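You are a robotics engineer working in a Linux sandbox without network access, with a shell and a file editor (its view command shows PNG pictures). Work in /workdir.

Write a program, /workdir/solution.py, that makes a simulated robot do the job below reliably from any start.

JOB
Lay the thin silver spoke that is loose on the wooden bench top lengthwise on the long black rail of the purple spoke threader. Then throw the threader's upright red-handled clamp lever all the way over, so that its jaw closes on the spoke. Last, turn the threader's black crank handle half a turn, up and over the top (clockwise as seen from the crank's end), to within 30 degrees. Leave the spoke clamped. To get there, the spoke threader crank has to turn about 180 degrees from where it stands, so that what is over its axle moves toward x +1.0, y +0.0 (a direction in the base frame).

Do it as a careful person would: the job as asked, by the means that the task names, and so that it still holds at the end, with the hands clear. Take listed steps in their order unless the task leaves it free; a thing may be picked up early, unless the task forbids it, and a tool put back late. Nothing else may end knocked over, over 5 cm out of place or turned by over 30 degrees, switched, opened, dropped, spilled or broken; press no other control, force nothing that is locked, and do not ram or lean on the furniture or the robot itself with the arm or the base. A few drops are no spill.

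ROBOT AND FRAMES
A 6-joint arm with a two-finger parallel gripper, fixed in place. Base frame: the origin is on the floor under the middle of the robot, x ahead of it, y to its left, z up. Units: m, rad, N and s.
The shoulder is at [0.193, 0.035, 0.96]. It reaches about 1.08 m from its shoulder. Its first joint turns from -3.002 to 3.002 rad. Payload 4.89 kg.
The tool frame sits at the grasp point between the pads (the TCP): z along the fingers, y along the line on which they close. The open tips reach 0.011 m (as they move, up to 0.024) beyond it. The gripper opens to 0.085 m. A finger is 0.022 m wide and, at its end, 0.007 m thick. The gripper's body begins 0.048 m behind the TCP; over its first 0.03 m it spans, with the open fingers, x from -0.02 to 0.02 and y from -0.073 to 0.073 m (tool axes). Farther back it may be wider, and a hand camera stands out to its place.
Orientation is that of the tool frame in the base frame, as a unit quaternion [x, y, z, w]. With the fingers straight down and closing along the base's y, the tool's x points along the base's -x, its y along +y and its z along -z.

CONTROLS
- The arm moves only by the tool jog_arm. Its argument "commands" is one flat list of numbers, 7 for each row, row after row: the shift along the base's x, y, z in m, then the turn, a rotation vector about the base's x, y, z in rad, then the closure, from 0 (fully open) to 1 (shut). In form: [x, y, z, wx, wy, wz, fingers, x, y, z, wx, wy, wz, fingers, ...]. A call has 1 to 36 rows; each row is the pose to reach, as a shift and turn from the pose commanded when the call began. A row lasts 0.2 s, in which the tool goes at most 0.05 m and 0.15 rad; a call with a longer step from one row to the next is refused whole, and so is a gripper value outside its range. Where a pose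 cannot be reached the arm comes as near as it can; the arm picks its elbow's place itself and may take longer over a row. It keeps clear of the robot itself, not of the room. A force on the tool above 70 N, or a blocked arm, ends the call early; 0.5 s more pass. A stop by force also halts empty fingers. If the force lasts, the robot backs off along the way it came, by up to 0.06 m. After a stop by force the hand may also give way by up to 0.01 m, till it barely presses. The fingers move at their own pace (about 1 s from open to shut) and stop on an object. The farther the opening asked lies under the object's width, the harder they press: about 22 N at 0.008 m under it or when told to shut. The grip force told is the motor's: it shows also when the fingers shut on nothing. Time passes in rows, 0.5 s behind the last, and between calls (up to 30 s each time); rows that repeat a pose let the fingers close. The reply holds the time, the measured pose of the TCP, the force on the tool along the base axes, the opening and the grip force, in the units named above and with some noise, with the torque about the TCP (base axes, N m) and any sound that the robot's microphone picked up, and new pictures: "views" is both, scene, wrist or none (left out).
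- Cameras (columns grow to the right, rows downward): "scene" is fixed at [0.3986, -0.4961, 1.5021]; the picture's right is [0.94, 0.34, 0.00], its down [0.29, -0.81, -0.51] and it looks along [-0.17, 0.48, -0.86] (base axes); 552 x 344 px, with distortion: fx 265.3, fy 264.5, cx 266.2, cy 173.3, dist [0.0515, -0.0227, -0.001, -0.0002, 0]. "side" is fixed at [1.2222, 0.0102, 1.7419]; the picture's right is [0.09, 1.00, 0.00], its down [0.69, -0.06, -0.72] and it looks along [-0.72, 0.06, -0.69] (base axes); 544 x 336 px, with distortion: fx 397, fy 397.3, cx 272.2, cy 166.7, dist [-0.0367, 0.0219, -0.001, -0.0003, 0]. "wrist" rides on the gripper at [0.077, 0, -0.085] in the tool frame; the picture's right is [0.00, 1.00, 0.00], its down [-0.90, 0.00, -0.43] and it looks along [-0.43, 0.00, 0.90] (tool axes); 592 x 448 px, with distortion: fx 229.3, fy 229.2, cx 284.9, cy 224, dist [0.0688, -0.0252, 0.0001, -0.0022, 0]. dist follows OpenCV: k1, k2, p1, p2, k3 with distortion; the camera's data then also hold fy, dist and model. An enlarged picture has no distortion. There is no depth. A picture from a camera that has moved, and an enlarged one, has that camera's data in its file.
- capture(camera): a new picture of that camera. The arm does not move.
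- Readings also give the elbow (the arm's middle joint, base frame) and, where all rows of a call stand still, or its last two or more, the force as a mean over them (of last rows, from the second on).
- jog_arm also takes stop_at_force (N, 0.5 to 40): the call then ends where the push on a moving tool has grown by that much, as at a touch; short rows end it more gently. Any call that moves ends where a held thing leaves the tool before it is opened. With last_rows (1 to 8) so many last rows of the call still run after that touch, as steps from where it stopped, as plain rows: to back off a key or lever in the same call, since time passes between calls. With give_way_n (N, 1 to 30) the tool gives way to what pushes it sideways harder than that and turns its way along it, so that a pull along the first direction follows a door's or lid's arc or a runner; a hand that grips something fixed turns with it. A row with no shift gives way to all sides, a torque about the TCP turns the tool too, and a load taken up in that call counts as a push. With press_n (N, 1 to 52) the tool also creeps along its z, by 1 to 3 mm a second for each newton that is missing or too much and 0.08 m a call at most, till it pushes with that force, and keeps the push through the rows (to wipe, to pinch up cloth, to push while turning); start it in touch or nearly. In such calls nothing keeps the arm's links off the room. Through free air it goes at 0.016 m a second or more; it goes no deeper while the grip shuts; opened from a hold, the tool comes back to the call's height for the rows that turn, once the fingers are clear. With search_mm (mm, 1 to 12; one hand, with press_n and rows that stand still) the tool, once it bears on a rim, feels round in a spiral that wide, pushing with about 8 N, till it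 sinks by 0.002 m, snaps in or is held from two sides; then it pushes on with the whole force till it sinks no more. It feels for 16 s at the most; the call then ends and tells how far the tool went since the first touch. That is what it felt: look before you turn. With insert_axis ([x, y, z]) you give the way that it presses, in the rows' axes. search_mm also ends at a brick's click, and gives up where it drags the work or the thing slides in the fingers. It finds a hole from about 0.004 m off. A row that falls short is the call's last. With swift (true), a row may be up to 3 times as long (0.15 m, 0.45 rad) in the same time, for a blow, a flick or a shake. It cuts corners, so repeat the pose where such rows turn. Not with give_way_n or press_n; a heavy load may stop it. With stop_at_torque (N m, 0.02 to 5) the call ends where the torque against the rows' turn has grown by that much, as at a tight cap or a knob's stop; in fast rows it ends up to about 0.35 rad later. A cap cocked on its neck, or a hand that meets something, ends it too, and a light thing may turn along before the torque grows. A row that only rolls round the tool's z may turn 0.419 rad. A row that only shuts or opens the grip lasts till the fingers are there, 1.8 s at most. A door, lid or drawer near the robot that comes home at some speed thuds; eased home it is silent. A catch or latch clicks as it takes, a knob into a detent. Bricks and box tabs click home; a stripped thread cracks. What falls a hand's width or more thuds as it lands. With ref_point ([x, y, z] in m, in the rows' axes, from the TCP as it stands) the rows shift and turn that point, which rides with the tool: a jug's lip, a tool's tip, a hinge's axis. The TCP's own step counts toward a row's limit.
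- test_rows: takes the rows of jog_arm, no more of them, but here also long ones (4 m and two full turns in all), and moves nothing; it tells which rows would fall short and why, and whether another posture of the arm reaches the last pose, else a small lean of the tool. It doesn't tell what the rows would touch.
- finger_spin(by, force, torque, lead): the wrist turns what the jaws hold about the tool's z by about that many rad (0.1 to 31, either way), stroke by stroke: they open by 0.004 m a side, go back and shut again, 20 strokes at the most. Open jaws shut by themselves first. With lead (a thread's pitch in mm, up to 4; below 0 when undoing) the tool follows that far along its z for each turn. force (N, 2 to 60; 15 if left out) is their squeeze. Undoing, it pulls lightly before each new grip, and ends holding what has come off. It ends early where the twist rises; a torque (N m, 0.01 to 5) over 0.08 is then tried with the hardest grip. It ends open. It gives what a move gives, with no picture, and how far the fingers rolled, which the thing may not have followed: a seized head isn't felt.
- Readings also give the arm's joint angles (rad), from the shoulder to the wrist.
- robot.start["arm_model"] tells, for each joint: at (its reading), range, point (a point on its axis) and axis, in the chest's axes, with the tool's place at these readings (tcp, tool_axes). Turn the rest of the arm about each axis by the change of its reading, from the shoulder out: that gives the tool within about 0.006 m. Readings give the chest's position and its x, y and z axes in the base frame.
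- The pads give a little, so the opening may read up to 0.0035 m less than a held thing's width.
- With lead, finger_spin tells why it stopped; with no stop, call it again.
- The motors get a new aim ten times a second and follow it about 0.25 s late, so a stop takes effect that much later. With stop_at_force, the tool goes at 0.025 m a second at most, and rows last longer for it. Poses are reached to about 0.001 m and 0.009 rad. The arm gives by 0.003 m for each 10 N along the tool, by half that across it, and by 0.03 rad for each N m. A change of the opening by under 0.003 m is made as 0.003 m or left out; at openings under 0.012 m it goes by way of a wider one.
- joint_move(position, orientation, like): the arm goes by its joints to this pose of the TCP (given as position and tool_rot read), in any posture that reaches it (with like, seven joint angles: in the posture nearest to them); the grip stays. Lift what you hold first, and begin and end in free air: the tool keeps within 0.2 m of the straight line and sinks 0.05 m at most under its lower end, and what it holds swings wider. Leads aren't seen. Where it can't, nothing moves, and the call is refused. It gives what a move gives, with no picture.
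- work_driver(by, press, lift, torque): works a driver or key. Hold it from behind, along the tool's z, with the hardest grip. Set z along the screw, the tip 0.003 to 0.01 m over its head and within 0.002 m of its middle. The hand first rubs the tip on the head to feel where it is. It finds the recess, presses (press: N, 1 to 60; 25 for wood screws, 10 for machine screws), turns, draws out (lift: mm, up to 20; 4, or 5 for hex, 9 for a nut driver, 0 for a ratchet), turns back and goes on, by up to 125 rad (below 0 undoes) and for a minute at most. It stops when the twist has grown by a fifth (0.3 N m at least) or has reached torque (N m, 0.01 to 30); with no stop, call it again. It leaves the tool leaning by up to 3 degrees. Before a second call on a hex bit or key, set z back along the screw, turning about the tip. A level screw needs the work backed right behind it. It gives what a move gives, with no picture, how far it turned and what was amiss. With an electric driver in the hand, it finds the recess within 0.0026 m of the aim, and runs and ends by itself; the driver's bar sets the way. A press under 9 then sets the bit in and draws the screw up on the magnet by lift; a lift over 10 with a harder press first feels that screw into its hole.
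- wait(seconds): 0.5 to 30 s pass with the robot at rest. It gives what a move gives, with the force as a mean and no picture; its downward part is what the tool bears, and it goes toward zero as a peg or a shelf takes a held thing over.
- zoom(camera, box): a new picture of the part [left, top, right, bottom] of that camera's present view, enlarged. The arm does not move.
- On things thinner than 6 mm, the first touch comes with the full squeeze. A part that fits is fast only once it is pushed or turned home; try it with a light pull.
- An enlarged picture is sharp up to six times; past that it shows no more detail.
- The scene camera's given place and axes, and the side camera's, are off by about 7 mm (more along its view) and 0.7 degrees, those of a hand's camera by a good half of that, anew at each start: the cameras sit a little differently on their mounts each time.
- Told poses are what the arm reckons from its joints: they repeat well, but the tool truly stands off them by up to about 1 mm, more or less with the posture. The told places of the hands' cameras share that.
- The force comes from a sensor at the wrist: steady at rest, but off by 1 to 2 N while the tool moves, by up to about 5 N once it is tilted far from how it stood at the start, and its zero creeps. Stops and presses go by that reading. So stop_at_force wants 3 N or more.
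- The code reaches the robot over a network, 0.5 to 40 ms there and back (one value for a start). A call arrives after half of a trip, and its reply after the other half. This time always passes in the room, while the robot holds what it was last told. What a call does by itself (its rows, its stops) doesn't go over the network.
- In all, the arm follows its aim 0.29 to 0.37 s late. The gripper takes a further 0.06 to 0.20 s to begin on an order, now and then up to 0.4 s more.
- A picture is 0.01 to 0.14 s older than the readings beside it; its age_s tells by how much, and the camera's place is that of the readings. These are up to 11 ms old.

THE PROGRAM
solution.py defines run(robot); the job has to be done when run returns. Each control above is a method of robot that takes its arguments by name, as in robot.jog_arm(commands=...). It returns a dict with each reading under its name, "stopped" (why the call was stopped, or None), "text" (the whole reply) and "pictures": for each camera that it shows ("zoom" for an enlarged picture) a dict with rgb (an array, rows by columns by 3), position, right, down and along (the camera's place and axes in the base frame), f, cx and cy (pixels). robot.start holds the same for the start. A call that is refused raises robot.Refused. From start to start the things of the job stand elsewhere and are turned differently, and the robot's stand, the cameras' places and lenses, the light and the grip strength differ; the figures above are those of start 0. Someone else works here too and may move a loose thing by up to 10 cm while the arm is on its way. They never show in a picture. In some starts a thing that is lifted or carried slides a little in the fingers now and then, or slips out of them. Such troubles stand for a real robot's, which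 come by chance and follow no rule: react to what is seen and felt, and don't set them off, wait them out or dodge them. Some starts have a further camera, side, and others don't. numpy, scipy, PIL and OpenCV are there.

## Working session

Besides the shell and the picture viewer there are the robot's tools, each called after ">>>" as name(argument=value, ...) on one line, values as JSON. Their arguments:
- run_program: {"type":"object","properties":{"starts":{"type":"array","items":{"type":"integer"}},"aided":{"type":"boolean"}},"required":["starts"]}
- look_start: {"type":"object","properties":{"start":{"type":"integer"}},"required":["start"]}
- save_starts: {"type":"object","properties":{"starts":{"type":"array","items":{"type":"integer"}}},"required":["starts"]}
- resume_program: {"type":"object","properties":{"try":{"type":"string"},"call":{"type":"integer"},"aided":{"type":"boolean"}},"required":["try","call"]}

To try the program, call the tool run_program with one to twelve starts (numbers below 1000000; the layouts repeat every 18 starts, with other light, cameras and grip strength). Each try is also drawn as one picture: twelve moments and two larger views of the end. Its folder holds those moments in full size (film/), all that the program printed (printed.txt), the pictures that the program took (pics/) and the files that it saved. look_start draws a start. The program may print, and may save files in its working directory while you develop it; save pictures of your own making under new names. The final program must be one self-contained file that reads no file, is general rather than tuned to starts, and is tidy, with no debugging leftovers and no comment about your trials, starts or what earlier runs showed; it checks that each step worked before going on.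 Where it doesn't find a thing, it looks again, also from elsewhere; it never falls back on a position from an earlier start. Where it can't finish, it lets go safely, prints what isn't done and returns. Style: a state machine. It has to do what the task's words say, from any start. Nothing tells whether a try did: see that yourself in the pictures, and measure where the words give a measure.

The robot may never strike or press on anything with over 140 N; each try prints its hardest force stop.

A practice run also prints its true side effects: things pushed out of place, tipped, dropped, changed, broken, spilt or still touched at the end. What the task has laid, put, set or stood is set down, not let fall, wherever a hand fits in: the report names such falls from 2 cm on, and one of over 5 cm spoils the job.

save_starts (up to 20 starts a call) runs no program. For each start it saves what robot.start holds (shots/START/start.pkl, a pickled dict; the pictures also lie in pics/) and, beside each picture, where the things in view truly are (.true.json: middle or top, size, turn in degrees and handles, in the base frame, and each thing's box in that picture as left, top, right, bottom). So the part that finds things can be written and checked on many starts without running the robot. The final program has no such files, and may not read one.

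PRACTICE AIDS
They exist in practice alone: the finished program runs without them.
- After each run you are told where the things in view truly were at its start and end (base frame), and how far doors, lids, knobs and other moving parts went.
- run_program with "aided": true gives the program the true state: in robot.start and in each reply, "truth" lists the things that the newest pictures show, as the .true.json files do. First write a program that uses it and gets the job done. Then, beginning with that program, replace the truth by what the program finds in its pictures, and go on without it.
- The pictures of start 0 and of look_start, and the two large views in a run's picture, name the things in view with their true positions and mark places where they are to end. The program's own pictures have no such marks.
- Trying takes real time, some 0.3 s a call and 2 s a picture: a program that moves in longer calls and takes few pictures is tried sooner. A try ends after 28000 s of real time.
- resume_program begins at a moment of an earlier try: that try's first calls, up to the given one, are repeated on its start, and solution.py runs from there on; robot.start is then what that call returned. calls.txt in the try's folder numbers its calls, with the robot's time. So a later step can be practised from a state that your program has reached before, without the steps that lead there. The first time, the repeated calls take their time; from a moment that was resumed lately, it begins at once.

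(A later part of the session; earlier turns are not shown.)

>>> run_program(starts=[45,46,48,49,50,51,53,54,57,61,62,65])

```text
start 45: the program ran to its end; ended at 174 s after 123 calls; force stops 0; side effects: none; picture: runs/016_start45/film.png
truly, at the start (base frame, m): blank spoke middle [0.493, 0.302, 0.902], turned 29.0 degrees; spoke threader rail top [0.55, -0.15, 0.96], turned -90.0 degrees; spoke clamp lever middle [0.59, -0.23, 1.002], turned to 0.0 degrees (shut 0.0, open 60.0); spoke threader crank middle [0.509, -0.403, 0.985], turned to 90.0 degrees (shut 0.0, open 360.0); rotor feeler middle [0.714, 0.225, 0.995], slid to 0.0 (shut 0.0, open 0.02); rotor on the gauge middle [0.797, 0.167, 1.05], turned to 0.0 degrees (shut 0.0, open 360.0)
truly, at the end (base frame, m): blank spoke middle [0.565, -0.146, 0.962], turned -90.0 degrees; spoke threader rail top [0.55, -0.15, 0.96], turned -90.0 degrees; spoke clamp lever middle [0.626, -0.23, 0.982], turned to 58.4 degrees (shut 0.0, open 60.0); spoke threader crank middle [0.592, -0.403, 0.984], turned to 270.7 degrees (shut 0.0, open 360.0); spoke clamp jaw middle [0.555, -0.23, 0.965], slid to 0.0331 (shut 0.0, open 0.034); thread rolling die middle [0.565, -0.3, 0.962], turned to 270.7 degrees (shut 0.0, open 360.0); spoke carton middle [0.9, -0.25, 1.05], turned -84.0 degrees; spoke carton middle [0.9, -0.325, 1.05], turned -81.0 degrees; spoke carton middle [0.9, -0.175, 1.05], turned -87.0 degrees; spoke carton middle [0.9, -0.1, 1.05], turned -90.0 degrees; rag middle [0.73, -0.047, 0.903], its own corners [[0.799, -0.116, 0.906], [0.801, 0.021, 0.905], [0.662, 0.024, 0.903], [0.66, -0.115, 0.904]], 100% lying open
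truly, parts that move: spoke clamp lever turns from 0 (shut) to 60 (open) degrees: 0 at the start, 0 to 59.4 on the way, 58.4 at the end; spoke threader crank turns from 0 (shut) to 360 (open) degrees: 90 at the start, 89.5 to 270.7 on the way, 270.7 at the end; rotor feeler slides from 0 (shut) to 20 (open) mm: 0 at the start, 0 to 0 on the way, 0 at the end; rotor on the gauge turns from 0 (shut) to 360 (open) degrees: 0 at the start, 0 to 0 on the way, 0 at the end; thread rolling die turns from 0 (shut) to 360 (open) degrees: 90 at the start, 89.5 to 270.7 on the way, 270.7 at the end; spoke clamp jaw slides from 0 (shut) to 34 (open) mm: 0 at the start, 0 to 33.7 on the way, 33.1 at the end; gauge needle turns from 0 (shut) to 270 (open) degrees: 135 at the start, 135 to 135 on the way, 135 at the end; wheel bench upper right drawer slides from 0 (shut) to 380 (open) mm: 0 at the start, 0 to 0 on the way, 0 at the end
Done: the spoke is clamped on the rail and the crank has made its half turn.

start 46: the program ran to its end; ended at 175 s after 124 calls; force stops 0; side effects: none; picture: runs/016_start46/film.png
truly, at the start (base frame, m): blank spoke middle [0.363, 0.357, 0.902], turned -67.0 degrees; spoke threader rail top [0.55, -0.1, 0.96], turned -90.0 degrees; spoke clamp lever middle [0.59, -0.18, 1.002], turned to 0.0 degrees (shut 0.0, open 60.0); spoke threader crank middle [0.509, -0.353, 0.985], turned to 90.0 degrees (shut 0.0, open 360.0); spoke clamp jaw middle [0.522, -0.18, 0.965], slid to 0.0 (shut 0.0, open 0.034)
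truly, at the end (base frame, m): blank spoke middle [0.565, -0.096, 0.962], turned -90.0 degrees; spoke threader rail top [0.55, -0.1, 0.96], turned -90.0 degrees; spoke clamp lever middle [0.626, -0.18, 0.982], turned to 58.4 degrees (shut 0.0, open 60.0); spoke threader crank middle [0.591, -0.353, 0.983], turned to 273.3 degrees (shut 0.0, open 360.0); spoke clamp jaw middle [0.555, -0.18, 0.965], slid to 0.0331 (shut 0.0, open 0.034); thread rolling die middle [0.564, -0.25, 0.962], turned to 273.3 degrees (shut 0.0, open 360.0); spoke carton middle [0.9, -0.2, 1.05], turned -84.0 degrees; spoke carton middle [0.9, -0.275, 1.05], turned -81.0 degrees; spoke carton middle [0.9, -0.125, 1.05], turned -87.0 degrees; spoke carton middle [0.9, -0.05, 1.05], turned -90.0 degrees; rag middle [0.73, 0.003, 0.903], its own corners [[0.799, -0.066, 0.906], [0.801, 0.071, 0.905], [0.662, 0.074, 0.903], [0.66, -0.065, 0.904]], 100% lying open
truly, parts that move: spoke clamp lever turns from 0 (shut) to 60 (open) degrees: 0 at the start, 0 to 59.5 on the way, 58.4 at the end; spoke threader crank turns from 0 (shut) to 360 (open) degrees: 90 at the start, 90 to 273.3 on the way, 273.3 at the end; spoke clamp jaw slides from 0 (shut) to 34 (open) mm: 0 at the start, 0 to 33.7 on the way, 33.1 at the end; thread rolling die turns from 0 (shut) to 360 (open) degrees: 90 at the start, 90 to 273.3 on the way, 273.3 at the end; gauge needle turns from 0 (shut) to 270 (open) degrees: 135 at the start, 135 to 135 on the way, 135 at the end; rotor feeler slides from 0 (shut) to 20 (open) mm: 0 at the start, 0 to 0 on the way, 0 at the end; rotor on the gauge turns from 0 (shut) to 360 (open) degrees: 0 at the start, 0 to 0 on the way, 0 at the end; wheel bench upper right drawer slides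 from 0 (shut) to 380 (open) mm: 0 at the start, 0 to 0 on the way, 0 at the end
Done: the spoke is clamped on the rail and the crank has made its half turn.

start 48: the program ran to its end; ended at 187 s after 131 calls; force stops 0; side effects: none; picture: runs/016_start48/film.png
truly, at the start (base frame, m): blank spoke middle [0.605, 0.528, 0.902], turned -13.0 degrees; spoke threader rail top [0.55, -0.1, 0.96], turned -90.0 degrees; spoke clamp lever middle [0.59, -0.18, 1.002], turned to 0.0 degrees (shut 0.0, open 60.0); spoke threader crank middle [0.509, -0.353, 0.985], turned to 90.0 degrees (shut 0.0, open 360.0); spoke clamp jaw middle [0.522, -0.18, 0.965], slid to 0.0 (shut 0.0, open 0.034); thread rolling die middle [0.564, -0.254, 0.962], turned to 90.0 degrees (shut 0.0, open 360.0)
truly, at the end (base frame, m): blank spoke middle [0.565, -0.097, 0.962], turned -90.0 degrees; spoke threader rail top [0.55, -0.1, 0.96], turned -90.0 degrees; spoke clamp lever middle [0.626, -0.18, 0.982], turned to 58.4 degrees (shut 0.0, open 60.0); spoke threader crank middle [0.591, -0.353, 0.984], turned to 271.8 degrees (shut 0.0, open 360.0); spoke clamp jaw middle [0.555, -0.18, 0.965], slid to 0.0331 (shut 0.0, open 0.034); thread rolling die middle [0.564, -0.25, 0.962], turned to 271.8 degrees (shut 0.0, open 360.0); spoke carton middle [0.9, -0.2, 1.05], turned -84.0 degrees; spoke carton middle [0.9, -0.275, 1.05], turned -81.0 degrees; spoke carton middle [0.9, -0.125, 1.05], turned -87.0 degrees; spoke carton middle [0.9, -0.05, 1.05], turned -90.0 degrees; rag middle [0.73, 0.003, 0.903], its own corners [[0.799, -0.066, 0.906], [0.801, 0.071, 0.905], [0.662, 0.074, 0.903], [0.66, -0.065, 0.904]], 100% lying open
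truly, parts that move: spoke clamp lever turns from 0 (shut) to 60 (open) degrees: 0 at the start, 0 to 59.3 on the way, 58.4 at the end; spoke threader crank turns from 0 (shut) to 360 (open) degrees: 90 at the start, 89.9 to 271.8 on the way, 271.8 at the end; spoke clamp jaw slides from 0 (shut) to 34 (open) mm: 0 at the start, 0 to 33.6 on the way, 33.1 at the end; thread rolling die turns from 0 (shut) to 360 (open) degrees: 90 at the start, 89.9 to 271.8 on the way, 271.8 at the end; gauge needle turns from 0 (shut) to 270 (open) degrees: 135 at the start, 135 to 135 on the way, 135 at the end; rotor feeler slides from 0 (shut) to 20 (open) mm: 0 at the start, 0 to 0 on the way, 0 at the end; rotor on the gauge turns from 0 (shut) to 360 (open) degrees: 0 at the start, 0 to 0 on the way, 0 at the end; wheel in the truing stand turns from 0 (shut) to 360 (open) degrees: 0 at the start, 0 to 0 on the way, 0 at the end
Done: the spoke is clamped on the rail and the crank has made its half turn.

start 49: the program ran to its end; ended at 179 s after 118 calls; force stops 0; side effects: none; picture: runs/016_start49/film.png
truly, at the start (base frame, m): blank spoke middle [0.466, 0.518, 0.902], turned 135.0 degrees; spoke threader rail top [0.6, -0.05, 0.96], turned -90.0 degrees; spoke clamp lever middle [0.64, -0.13, 1.002], turned to 0.0 degrees (shut 0.0, open 60.0); spoke threader crank middle [0.559, -0.303, 0.985], turned to 90.0 degrees (shut 0.0, open 360.0)
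truly, at the end (base frame, m): blank spoke middle [0.615, -0.047, 0.962], turned -90.0 degrees; spoke threader rail top [0.6, -0.05, 0.96], turned -90.0 degrees; spoke clamp lever middle [0.676, -0.13, 0.982], turned to 58.4 degrees (shut 0.0, open 60.0); spoke threader crank middle [0.641, -0.303, 0.985], turned to 270.1 degrees (shut 0.0, open 360.0); spoke carton middle [0.95, -0.15, 1.05], turned -84.0 degrees; thread rolling die middle [0.614, -0.2, 0.962], turned to 270.1 degrees (shut 0.0, open 360.0); spoke carton middle [0.95, -0.225, 1.05], turned -81.0 degrees; spoke clamp jaw middle [0.605, -0.13, 0.965], slid to 0.0331 (shut 0.0, open 0.034); spoke carton middle [0.95, -0.075, 1.05], turned -87.0 degrees; spoke carton middle [0.95, 0.0, 1.05], turned -90.0 degrees; rag middle [0.78, 0.053, 0.903], its own corners [[0.849, -0.017, 0.906], [0.851, 0.121, 0.905], [0.712, 0.124, 0.903], [0.71, -0.015, 0.904]], 100% lying open
truly, parts that move: spoke clamp lever turns from 0 (shut) to 60 (open) degrees: 0 at the start, 0 to 59.3 on the way, 58.4 at the end; spoke threader crank turns from 0 (shut) to 360 (open) degrees: 90 at the start, 89.9 to 270.1 on the way, 270.1 at the end; thread rolling die turns from 0 (shut) to 360 (open) degrees: 90 at the start, 89.9 to 270.1 on the way, 270.1 at the end; spoke clamp jaw slides from 0 (shut) to 34 (open) mm: 0 at the start, 0 to 33.6 on the way, 33.1 at the end; gauge needle turns from 0 (shut) to 270 (open) degrees: 135 at the start, 135 to 135 on the way, 135 at the end; rotor feeler slides from 0 (shut) to 20 (open) mm: 0 at the start, 0 to 0 on the way, 0 at the end; rotor on the gauge turns from 0 (shut) to 360 (open) degrees: 0 at the start, 0 to 0 on the way, 0 at the end; wheel bench upper left drawer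 slides from 0 (shut) to 380 (open) mm: 0 at the start, 0 to 0 on the way, 0 at the end
Done: the spoke is clamped on the rail and the crank has made its half turn.

start 50: the program ran to its end; ended at 179 s after 121 calls; force stops 0; side effects: none; picture: runs/016_start50/film.png
truly, at the start (base frame, m): blank spoke middle [0.633, 0.445, 0.902], turned -62.0 degrees; spoke threader rail top [0.55, -0.1, 0.96], turned -90.0 degrees; spoke clamp lever middle [0.59, -0.18, 1.002], turned to 0.0 degrees (shut 0.0, open 60.0); spoke threader crank middle [0.509, -0.353, 0.985], turned to 90.0 degrees (shut 0.0, open 360.0); spoke clamp jaw middle [0.522, -0.18, 0.965], slid to 0.0 (shut 0.0, open 0.034); thread rolling die middle [0.564, -0.254, 0.962], turned to 90.0 degrees (shut 0.0, open 360.0)
truly, at the end (base frame, m): blank spoke middle [0.565, -0.096, 0.962], turned -90.0 degrees; spoke threader rail top [0.55, -0.1, 0.96], turned -90.0 degrees; spoke clamp lever middle [0.626, -0.18, 0.982], turned to 58.4 degrees (shut 0.0, open 60.0); spoke threader crank middle [0.591, -0.353, 0.983], turned to 272.2 degrees (shut 0.0, open 360.0); spoke clamp jaw middle [0.555, -0.18, 0.965], slid to 0.0331 (shut 0.0, open 0.034); thread rolling die middle [0.564, -0.25, 0.962], turned to 272.2 degrees (shut 0.0, open 360.0); spoke carton middle [0.9, -0.2, 1.05], turned -84.0 degrees; spoke carton middle [0.9, -0.275, 1.05], turned -81.0 degrees; spoke carton middle [0.9, -0.125, 1.05], turned -87.0 degrees; spoke carton middle [0.9, -0.05, 1.05], turned -90.0 degrees; rag middle [0.73, 0.003, 0.903], its own corners [[0.799, -0.067, 0.906], [0.801, 0.071, 0.905], [0.662, 0.074, 0.903], [0.66, -0.065, 0.904]], 100% lying open
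truly, parts that move: spoke clamp lever turns from 0 (shut) to 60 (open) degrees: 0 at the start, 0 to 59.5 on the way, 58.4 at the end; spoke threader crank turns from 0 (shut) to 360 (open) degrees: 90 at the start, 90 to 272.2 on the way, 272.2 at the end; spoke clamp jaw slides from 0 (shut) to 34 (open) mm: 0 at the start, 0 to 33.7 on the way, 33.1 at the end; thread rolling die turns from 0 (shut) to 360 (open) degrees: 90 at the start, 90 to 272.2 on the way, 272.2 at the end; gauge needle turns from 0 (shut) to 270 (open) degrees: 135 at the start, 135 to 135 on the way, 135 at the end; rotor feeler slides from 0 (shut) to 20 (open) mm: 0 at the start, 0 to 0 on the way, 0 at the end; rotor on the gauge turns from 0 (shut) to 360 (open) degrees: 0 at the start, 0 to 0 on the way, 0 at the end; wheel in the truing stand turns from 0 (shut) to 360 (open) degrees: 0 at the start, 0 to 0 on the way, 0 at the end
Done: the spoke is clamped on the rail and the crank has made its half turn.

start 51: the program ran to its end; ended at 226 s after 152 calls; force stops 0; side effects: none; picture: runs/016_start51/film.png
truly, at the start (base frame, m): blank spoke middle [0.572, 0.423, 0.902], turned -84.0 degrees; spoke threader rail top [0.55, -0.05, 0.96], turned -90.0 degrees; spoke clamp lever middle [0.59, -0.13, 1.002], turned to 0.0 degrees (shut 0.0, open 60.0); spoke threader crank middle [0.509, -0.303, 0.985], turned to 90.0 degrees (shut 0.0, open 360.0)
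truly, at the end (base frame, m): blank spoke middle [0.565, -0.046, 0.962], turned -90.0 degrees; spoke threader rail top [0.55, -0.05, 0.96], turned -90.0 degrees; spoke clamp lever middle [0.626, -0.13, 0.982], turned to 58.4 degrees (shut 0.0, open 60.0); spoke threader crank middle [0.591, -0.303, 0.984], turned to 270.7 degrees (shut 0.0, open 360.0); spoke clamp jaw middle [0.555, -0.13, 0.965], slid to 0.0331 (shut 0.0, open 0.034); thread rolling die middle [0.564, -0.2, 0.962], turned to 270.7 degrees (shut 0.0, open 360.0); spoke carton middle [0.9, -0.15, 1.05], turned -84.0 degrees; spoke carton middle [0.9, -0.225, 1.05], turned -81.0 degrees; spoke carton middle [0.9, -0.075, 1.05], turned -87.0 degrees; spoke carton middle [0.9, 0.0, 1.05], turned -90.0 degrees; rag middle [0.73, 0.053, 0.903], its own corners [[0.799, -0.016, 0.906], [0.801, 0.121, 0.905], [0.662, 0.124, 0.903], [0.66, -0.015, 0.904]], 100% lying open
truly, parts that move: spoke clamp lever turns from 0 (shut) to 60 (open) degrees: 0 at the start, 0 to 59.4 on the way, 58.4 at the end; spoke threader crank turns from 0 (shut) to 360 (open) degrees: 90 at the start, 90 to 270.7 on the way, 270.7 at the end; thread rolling die turns from 0 (shut) to 360 (open) degrees: 90 at the start, 90 to 270.7 on the way, 270.7 at the end; spoke clamp jaw slides from 0 (shut) to 34 (open) mm: 0 at the start, 0 to 33.6 on the way, 33.1 at the end; gauge needle turns from 0 (shut) to 270 (open) degrees: 135 at the start, 135 to 135 on the way, 135 at the end; rotor feeler slides from 0 (shut) to 20 (open) mm: 0 at the start, 0 to 0 on the way, 0 at the end; rotor on the gauge turns from 0 (shut) to 360 (open) degrees: 0 at the start, 0 to 0 on the way, 0 at the end; wheel in the truing stand turns from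 0 (shut) to 360 (open) degrees: 0 at the start, 0 to 0 on the way, 0 at the end
The spoke has slipped out of the fingers; looking for it.
The spoke isn't where it was seen; looking again.
Done: the spoke is clamped on the rail and the crank has made its half turn.

start 53: the program ran to its end; ended at 174 s after 121 calls; force stops 0; side effects: none; picture: runs/016_start53/film.png
truly, at the start (base frame, m): blank spoke middle [0.413, 0.447, 0.902], turned -69.0 degrees; spoke threader rail top [0.6, -0.1, 0.96], turned -90.0 degrees; spoke clamp lever middle [0.64, -0.18, 1.002], turned to 0.0 degrees (shut 0.0, open 60.0); spoke threader crank middle [0.559, -0.353, 0.985], turned to 90.0 degrees (shut 0.0, open 360.0)
truly, at the end (base frame, m): blank spoke middle [0.615, -0.096, 0.962], turned -90.0 degrees; spoke threader rail top [0.6, -0.1, 0.96], turned -90.0 degrees; spoke clamp lever middle [0.676, -0.18, 0.982], turned to 58.3 degrees (shut 0.0, open 60.0); spoke threader crank middle [0.641, -0.352, 0.983], turned to 272.7 degrees (shut 0.0, open 360.0); spoke carton middle [0.95, -0.05, 1.05], turned -90.0 degrees; spoke carton middle [0.95, -0.125, 1.05], turned -87.0 degrees; rotor on the gauge middle [0.847, 0.217, 1.05], turned to 0.0 degrees (shut 0.0, open 360.0); spoke carton middle [0.95, -0.2, 1.05], turned -84.0 degrees; rag middle [0.78, 0.003, 0.903], its own corners [[0.849, -0.066, 0.906], [0.851, 0.071, 0.905], [0.712, 0.074, 0.903], [0.71, -0.065, 0.904]], 100% lying open; gauge needle middle [0.772, 0.295, 1.07], turned to 135.0 degrees (shut 0.0, open 270.0); spoke clamp jaw middle [0.605, -0.18, 0.965], slid to 0.0331 (shut 0.0, open 0.034); rotor feeler middle [0.764, 0.275, 0.995], slid to 0.0 (shut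 0.0, open 0.02); spoke carton middle [0.95, -0.275, 1.05], turned -81.0 degrees; thread rolling die middle [0.614, -0.25, 0.962], turned to 272.7 degrees (shut 0.0, open 360.0)
truly, parts that move: spoke clamp lever turns from 0 (shut) to 60 (open) degrees: 0 at the start, 0 to 59.6 on the way, 58.3 at the end; spoke threader crank turns from 0 (shut) to 360 (open) degrees: 90 at the start, 90 to 272.7 on the way, 272.7 at the end; thread rolling die turns from 0 (shut) to 360 (open) degrees: 90 at the start, 90 to 272.7 on the way, 272.7 at the end; spoke clamp jaw slides from 0 (shut) to 34 (open) mm: 0 at the start, 0 to 33.8 on the way, 33.1 at the end; gauge needle turns from 0 (shut) to 270 (open) degrees: 135 at the start, 135 to 135 on the way, 135 at the end; rotor feeler slides from 0 (shut) to 20 (open) mm: 0 at the start, 0 to 0 on the way, 0 at the end; rotor on the gauge turns from 0 (shut) to 360 (open) degrees: 0 at the start, 0 to 0 on the way, 0 at the end; wheel bench upper left drawer slides from 0 (shut) to 380 (open) mm: 0 at the start, 0 to 0 on the way, 0 at the end
Done: the spoke is clamped on the rail and the crank has made its half turn.

start 54: the program ran to its end; ended at 204 s after 150 calls; force stops 0; side effects: none; picture: runs/016_start54/film.png
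truly, at the start (base frame, m): blank spoke middle [0.658, 0.482, 0.902], turned -22.0 degrees; spoke threader rail top [0.55, -0.1, 0.96], turned -90.0 degrees; spoke clamp lever middle [0.59, -0.18, 1.002], turned to 0.0 degrees (shut 0.0, open 60.0); spoke threader crank middle [0.509, -0.353, 0.985], turned to 90.0 degrees (shut 0.0, open 360.0); spoke clamp jaw middle [0.522, -0.18, 0.965], slid to 0.0 (shut 0.0, open 0.034)
truly, at the end (base frame, m): blank spoke middle [0.565, -0.096, 0.962], turned -90.0 degrees; spoke threader rail top [0.55, -0.1, 0.96], turned -90.0 degrees; spoke clamp lever middle [0.626, -0.18, 0.982], turned to 58.3 degrees (shut 0.0, open 60.0); spoke threader crank middle [0.591, -0.353, 0.985], turned to 270.1 degrees (shut 0.0, open 360.0); spoke clamp jaw middle [0.555, -0.18, 0.965], slid to 0.0331 (shut 0.0, open 0.034); thread rolling die middle [0.564, -0.25, 0.962], turned to 270.1 degrees (shut 0.0, open 360.0); spoke carton middle [0.9, -0.2, 1.05], turned -84.0 degrees; spoke carton middle [0.9, -0.275, 1.05], turned -81.0 degrees; spoke carton middle [0.9, -0.125, 1.05], turned -87.0 degrees; spoke carton middle [0.9, -0.05, 1.05], turned -90.0 degrees; rag middle [0.73, 0.003, 0.903], its own corners [[0.799, -0.067, 0.906], [0.801, 0.071, 0.905], [0.662, 0.074, 0.903], [0.66, -0.065, 0.904]], 100% lying open
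truly, parts that move: spoke clamp lever turns from 0 (shut) to 60 (open) degrees: 0 at the start, 0 to 59.6 on the way, 58.3 at the end; spoke threader crank turns from 0 (shut) to 360 (open) degrees: 90 at the start, 89.8 to 270.1 on the way, 270.1 at the end; spoke clamp jaw slides from 0 (shut) to 34 (open) mm: 0 at the start, 0 to 33.7 on the way, 33.1 at the end; thread rolling die turns from 0 (shut) to 360 (open) degrees: 90 at the start, 89.8 to 270.1 on the way, 270.1 at the end; gauge needle turns from 0 (shut) to 270 (open) degrees: 135 at the start, 135 to 135 on the way, 135 at the end; rotor feeler slides from 0 (shut) to 20 (open) mm: 0 at the start, 0 to 0 on the way, 0 at the end; rotor on the gauge turns from 0 (shut) to 360 (open) degrees: 0 at the start, 0 to 0 on the way, 0 at the end; wheel in the truing stand turns from 0 (shut) to 360 (open) degrees: 0 at the start, 0 to 0 on the way, 0 at the end
The spoke isn't where it was seen; looking again.
Done: the spoke is clamped on the rail and the crank has made its half turn.

start 57: the program ran to its end; ended at 183 s after 129 calls; force stops 0; side effects: none; picture: runs/016_start57/film.png
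truly, at the start (base frame, m): blank spoke middle [0.56, 0.345, 0.902], turned -99.0 degrees; spoke threader rail top [0.55, -0.1, 0.96], turned -90.0 degrees; spoke clamp lever middle [0.59, -0.18, 1.002], turned to 0.0 degrees (shut 0.0, open 60.0); spoke threader crank middle [0.509, -0.353, 0.985], turned to 90.0 degrees (shut 0.0, open 360.0); spoke clamp jaw middle [0.522, -0.18, 0.965], slid to 0.0 (shut 0.0, open 0.034); thread rolling die middle [0.564, -0.254, 0.962], turned to 90.0 degrees (shut 0.0, open 360.0)
truly, at the end (base frame, m): blank spoke middle [0.565, -0.097, 0.962], turned -90.0 degrees; spoke threader rail top [0.55, -0.1, 0.96], turned -90.0 degrees; spoke clamp lever middle [0.626, -0.18, 0.982], turned to 58.4 degrees (shut 0.0, open 60.0); spoke threader crank middle [0.591, -0.353, 0.984], turned to 271.4 degrees (shut 0.0, open 360.0); gauge needle middle [0.722, 0.295, 1.07], turned to 135.0 degrees (shut 0.0, open 270.0); rotor on the gauge middle [0.797, 0.217, 1.05], turned to 0.0 degrees (shut 0.0, open 360.0); rotor feeler middle [0.714, 0.275, 0.995], slid to 0.0 (shut 0.0, open 0.02); spoke clamp jaw middle [0.555, -0.18, 0.965], slid to 0.0331 (shut 0.0, open 0.034); rag middle [0.73, 0.003, 0.903], its own corners [[0.799, -0.066, 0.906], [0.801, 0.071, 0.905], [0.662, 0.074, 0.903], [0.66, -0.065, 0.904]], 100% lying open; spoke carton middle [0.9, -0.05, 1.05], turned -90.0 degrees; spoke carton middle [0.9, -0.125, 1.05], turned -87.0 degrees; thread rolling die middle [0.564, -0.25, 0.962], turned to 271.4 degrees (shut 0.0, open 360.0)
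truly, parts that move: spoke clamp lever turns from 0 (shut) to 60 (open) degrees: 0 at the start, 0 to 59.4 on the way, 58.4 at the end; spoke threader crank turns from 0 (shut) to 360 (open) degrees: 90 at the start, 90 to 271.4 on the way, 271.4 at the end; spoke clamp jaw slides from 0 (shut) to 34 (open) mm: 0 at the start, 0 to 33.6 on the way, 33.1 at the end; thread rolling die turns from 0 (shut) to 360 (open) degrees: 90 at the start, 90 to 271.4 on the way, 271.4 at the end; gauge needle turns from 0 (shut) to 270 (open) degrees: 135 at the start, 135 to 135 on the way, 135 at the end; rotor feeler slides from 0 (shut) to 20 (open) mm: 0 at the start, 0 to 0 on the way, 0 at the end; rotor on the gauge turns from 0 (shut) to 360 (open) degrees: 0 at the start, 0 to 0 on the way, 0 at the end; wheel bench upper left drawer slides from 0 (shut) to 380 (open) mm: 0 at the start, 0 to 0 on the way, 0 at the end
Done: the spoke is clamped on the rail and the crank has made its half turn.

start 61: the program ran to its end; ended at 220 s after 148 calls; force stops 0; side effects: none; picture: runs/016_start61/film.png
truly, at the start (base frame, m): blank spoke middle [0.837, -0.255, 0.902], turned -4.0 degrees; spoke threader rail top [0.389, -0.46, 0.96], turned -135.0 degrees; spoke clamp lever middle [0.361, -0.544, 1.002], turned to 0.0 degrees (shut 0.0, open 60.0); spoke threader crank middle [0.181, -0.609, 0.985], turned to 90.0 degrees (shut 0.0, open 360.0); spoke clamp jaw middle [0.313, -0.496, 0.965], slid to 0.0 (shut 0.0, open 0.034); thread rolling die middle [0.29, -0.579, 0.962], turned to 90.0 degrees (shut 0.0, open 360.0)
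truly, at the end (base frame, m): blank spoke middle [0.402, -0.467, 0.962], turned -135.0 degrees; spoke threader rail top [0.389, -0.46, 0.96], turned -135.0 degrees; spoke clamp lever middle [0.386, -0.57, 0.982], turned to 58.3 degrees (shut 0.0, open 60.0); spoke threader crank middle [0.239, -0.668, 0.984], turned to 271.0 degrees (shut 0.0, open 360.0); thread rolling die middle [0.293, -0.576, 0.962], turned to 271.0 degrees (shut 0.0, open 360.0); spoke clamp jaw middle [0.336, -0.52, 0.965], slid to 0.033 (shut 0.0, open 0.034); spoke carton middle [0.566, -0.778, 1.05], turned -129.0 degrees; spoke carton middle [0.513, -0.831, 1.05], turned -126.0 degrees; spoke carton middle [0.619, -0.725, 1.05], turned -132.0 degrees; spoke carton middle [0.672, -0.672, 1.05], turned -135.0 degrees; rag middle [0.589, -0.514, 0.903], its own corners [[0.589, -0.612, 0.906], [0.687, -0.516, 0.905], [0.591, -0.416, 0.903], [0.491, -0.513, 0.904]], 100% lying open
truly, parts that move: spoke clamp lever turns from 0 (shut) to 60 (open) degrees: 0 at the start, 0 to 59.5 on the way, 58.3 at the end; spoke threader crank turns from 0 (shut) to 360 (open) degrees: 90 at the start, 90 to 271 on the way, 271 at the end; spoke clamp jaw slides from 0 (shut) to 34 (open) mm: 0 at the start, 0 to 33.7 on the way, 33 at the end; thread rolling die turns from 0 (shut) to 360 (open) degrees: 90 at the start, 90 to 271 on the way, 271 at the end; gauge needle turns from 0 (shut) to 270 (open) degrees: 135 at the start, 135 to 135 on the way, 135 at the end; rotor feeler slides from 0 (shut) to 20 (open) mm: 0 at the start, 0 to 0 on the way, 0 at the end; rotor on the gauge turns from 0 (shut) to 360 (open) degrees: 0 at the start, 0 to 0 on the way, 0 at the end; wheel bench upper right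 drawer slides from 0 (shut) to 380 (open) mm: 0 at the start, 0 to 0 on the way, 0 at the end
This hold doesn't suit the rail; laying the spoke down to take it anew.
Done: the spoke is clamped on the rail and the crank has made its half turn.

start 62: the program ran to its end; ended at 217 s after 154 calls; force stops 0; side effects: none; picture: runs/016_start62/film.png
truly, at the start (base frame, m): blank spoke middle [0.467, -0.233, 0.902], turned 50.0 degrees; spoke threader rail top [0.6, -0.35, 0.96], turned -90.0 degrees; spoke clamp lever middle [0.64, -0.43, 1.002], turned to 0.0 degrees (shut 0.0, open 60.0); spoke threader crank middle [0.559, -0.603, 0.985], turned to 90.0 degrees (shut 0.0, open 360.0); spoke clamp jaw middle [0.572, -0.43, 0.965], slid to 0.0 (shut 0.0, open 0.034); thread rolling die middle [0.615, -0.504, 0.962], turned to 90.0 degrees (shut 0.0, open 360.0); rotor feeler middle [0.764, 0.025, 0.995], slid to 0.0 (shut 0.0, open 0.02); rag middle [0.781, -0.247, 0.903], its own corners [[0.849, -0.316, 0.906], [0.851, -0.179, 0.905], [0.713, -0.176, 0.903], [0.71, -0.315, 0.904]], 100% lying open
truly, at the end (base frame, m): blank spoke middle [0.615, -0.346, 0.962], turned -90.0 degrees; spoke threader rail top [0.6, -0.35, 0.96], turned -90.0 degrees; spoke clamp lever middle [0.676, -0.43, 0.982], turned to 58.4 degrees (shut 0.0, open 60.0); spoke threader crank middle [0.642, -0.602, 0.984], turned to 271.8 degrees (shut 0.0, open 360.0); spoke clamp jaw middle [0.605, -0.43, 0.965], slid to 0.0331 (shut 0.0, open 0.034); gauge needle middle [0.772, 0.045, 1.07], turned to 135.0 degrees (shut 0.0, open 270.0); rotor on the gauge middle [0.847, -0.033, 1.05], turned to 0.0 degrees (shut 0.0, open 360.0); rag middle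 [0.781, -0.247, 0.903], its own corners [[0.849, -0.316, 0.906], [0.851, -0.179, 0.905], [0.713, -0.176, 0.903], [0.71, -0.315, 0.904]], 100% lying open; rotor feeler middle [0.764, 0.025, 0.995], slid to 0.0 (shut 0.0, open 0.02); thread rolling die middle [0.615, -0.5, 0.962], turned to 271.8 degrees (shut 0.0, open 360.0); spoke carton middle [0.95, -0.3, 1.05], turned -90.0 degrees; spoke carton middle [0.95, -0.375, 1.05], turned -87.0 degrees
truly, parts that move: spoke clamp lever turns from 0 (shut) to 60 (open) degrees: 0 at the start, 0 to 59.3 on the way, 58.4 at the end; spoke threader crank turns from 0 (shut) to 360 (open) degrees: 90 at the start, 90 to 271.8 on the way, 271.8 at the end; spoke clamp jaw slides from 0 (shut) to 34 (open) mm: 0 at the start, 0 to 33.6 on the way, 33.1 at the end; thread rolling die turns from 0 (shut) to 360 (open) degrees: 90 at the start, 90 to 271.8 on the way, 271.8 at the end; rotor feeler slides from 0 (shut) to 20 (open) mm: 0 at the start, 0 to 0 on the way, 0 at the end; gauge needle turns from 0 (shut) to 270 (open) degrees: 135 at the start, 135 to 135 on the way, 135 at the end; rotor on the gauge turns from 0 (shut) to 360 (open) degrees: 0 at the start, 0 to 0 on the way, 0 at the end; wheel in the truing stand turns from 0 (shut) to 360 (open) degrees: 0 at the start, 0 to 0 on the way, 0 at the end
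The spoke isn't where it was seen; looking again.
Done: the spoke is clamped on the rail and the crank has made its half turn.

start 65: the program ran to its end; ended at 263 s after 188 calls; force stops 0; side effects: none; picture: runs/016_start65/film.png
truly, at the start (base frame, m): blank spoke middle [0.742, -0.233, 0.902], turned -149.0 degrees; spoke threader rail top [0.354, -0.424, 0.96], turned -135.0 degrees; spoke clamp lever middle [0.325, -0.509, 1.002], turned to 0.0 degrees (shut 0.0, open 60.0); spoke threader crank middle [0.146, -0.574, 0.985], turned to 90.0 degrees (shut 0.0, open 360.0); thread rolling die middle [0.255, -0.543, 0.962], turned to 90.0 degrees (shut 0.0, open 360.0); spoke clamp jaw middle [0.277, -0.461, 0.965], slid to 0.0 (shut 0.0, open 0.034)
truly, at the end (base frame, m): blank spoke middle [0.366, -0.432, 0.962], turned -135.0 degrees; spoke threader rail top [0.354, -0.424, 0.96], turned -135.0 degrees; spoke clamp lever middle [0.351, -0.534, 0.982], turned to 58.4 degrees (shut 0.0, open 60.0); spoke threader crank middle [0.204, -0.632, 0.983], turned to 272.6 degrees (shut 0.0, open 360.0); spoke clamp jaw middle [0.301, -0.484, 0.965], slid to 0.0331 (shut 0.0, open 0.034); thread rolling die middle [0.258, -0.541, 0.962], turned to 272.6 degrees (shut 0.0, open 360.0); spoke carton middle [0.53, -0.742, 1.05], turned -129.0 degrees; spoke carton middle [0.477, -0.795, 1.05], turned -126.0 degrees; spoke carton middle [0.583, -0.689, 1.05], turned -132.0 degrees; spoke carton middle [0.636, -0.636, 1.05], turned -135.0 degrees; rag middle [0.554, -0.479, 0.903], its own corners [[0.553, -0.577, 0.906], [0.652, -0.481, 0.905], [0.556, -0.381, 0.903], [0.456, -0.478, 0.904]], 100% lying open
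truly, parts that move: spoke clamp lever turns from 0 (shut) to 60 (open) degrees: 0 at the start, 0 to 59.3 on the way, 58.4 at the end; spoke threader crank turns from 0 (shut) to 360 (open) degrees: 90 at the start, 90 to 272.6 on the way, 272.6 at the end; thread rolling die turns from 0 (shut) to 360 (open) degrees: 90 at the start, 90 to 272.6 on the way, 272.6 at the end; spoke clamp jaw slides from 0 (shut) to 34 (open) mm: 0 at the start, 0 to 33.6 on the way, 33.1 at the end; gauge needle turns from 0 (shut) to 270 (open) degrees: 135 at the start, 135 to 135 on the way, 135 at the end; rotor feeler slides from 0 (shut) to 20 (open) mm: 0 at the start, 0 to 0 on the way, 0 at the end; rotor on the gauge turns from 0 (shut) to 360 (open) degrees: 0 at the start, 0 to 0 on the way, 0 at the end
The spoke has slipped out of the fingers; looking for it.
The spoke has slipped out of the fingers; looking for it.
The spoke has slipped out of the fingers; looking for it.
Done: the spoke is clamped on the rail and the crank has made its half turn.
```

```bash
cd /workdir && ls runs/016_start45 runs/016_start45/film; python - <<'E'
from PIL import Image, ImageDraw
S=[45,46,48,49,50,51,53,54,57,61,62,65]
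W,H=400,300
sheet=Image.new('RGB',(4*W,3*H))
for k,s in enumerate(S):
    im=Image.open(f'runs/016_start{s}/film.png').convert('RGB').crop((695,600,1225,1000)).resize((W,H))
    ImageDraw.Draw(im).text((4,H-14),str(s),fill=(255,255,255))
    sheet.paste(im,((k%4)*W,(k//4)*H))
sheet.save('v/final_ends.png')
E
cmp solution.py runs/016_start45/solution.py && echo same
```

```text
runs/016_start45:
calls.txt
film
film.png
pics
printed.txt
solution.py

runs/016_start45/film:
00_0s.png
01_20s.png
02_34s.png
03_51s.png
04_65s.png
05_78s.png
06_98s.png
07_111s.png
08_126s.png
09_145s.png
10_164s.png
11_174s.png
same
```

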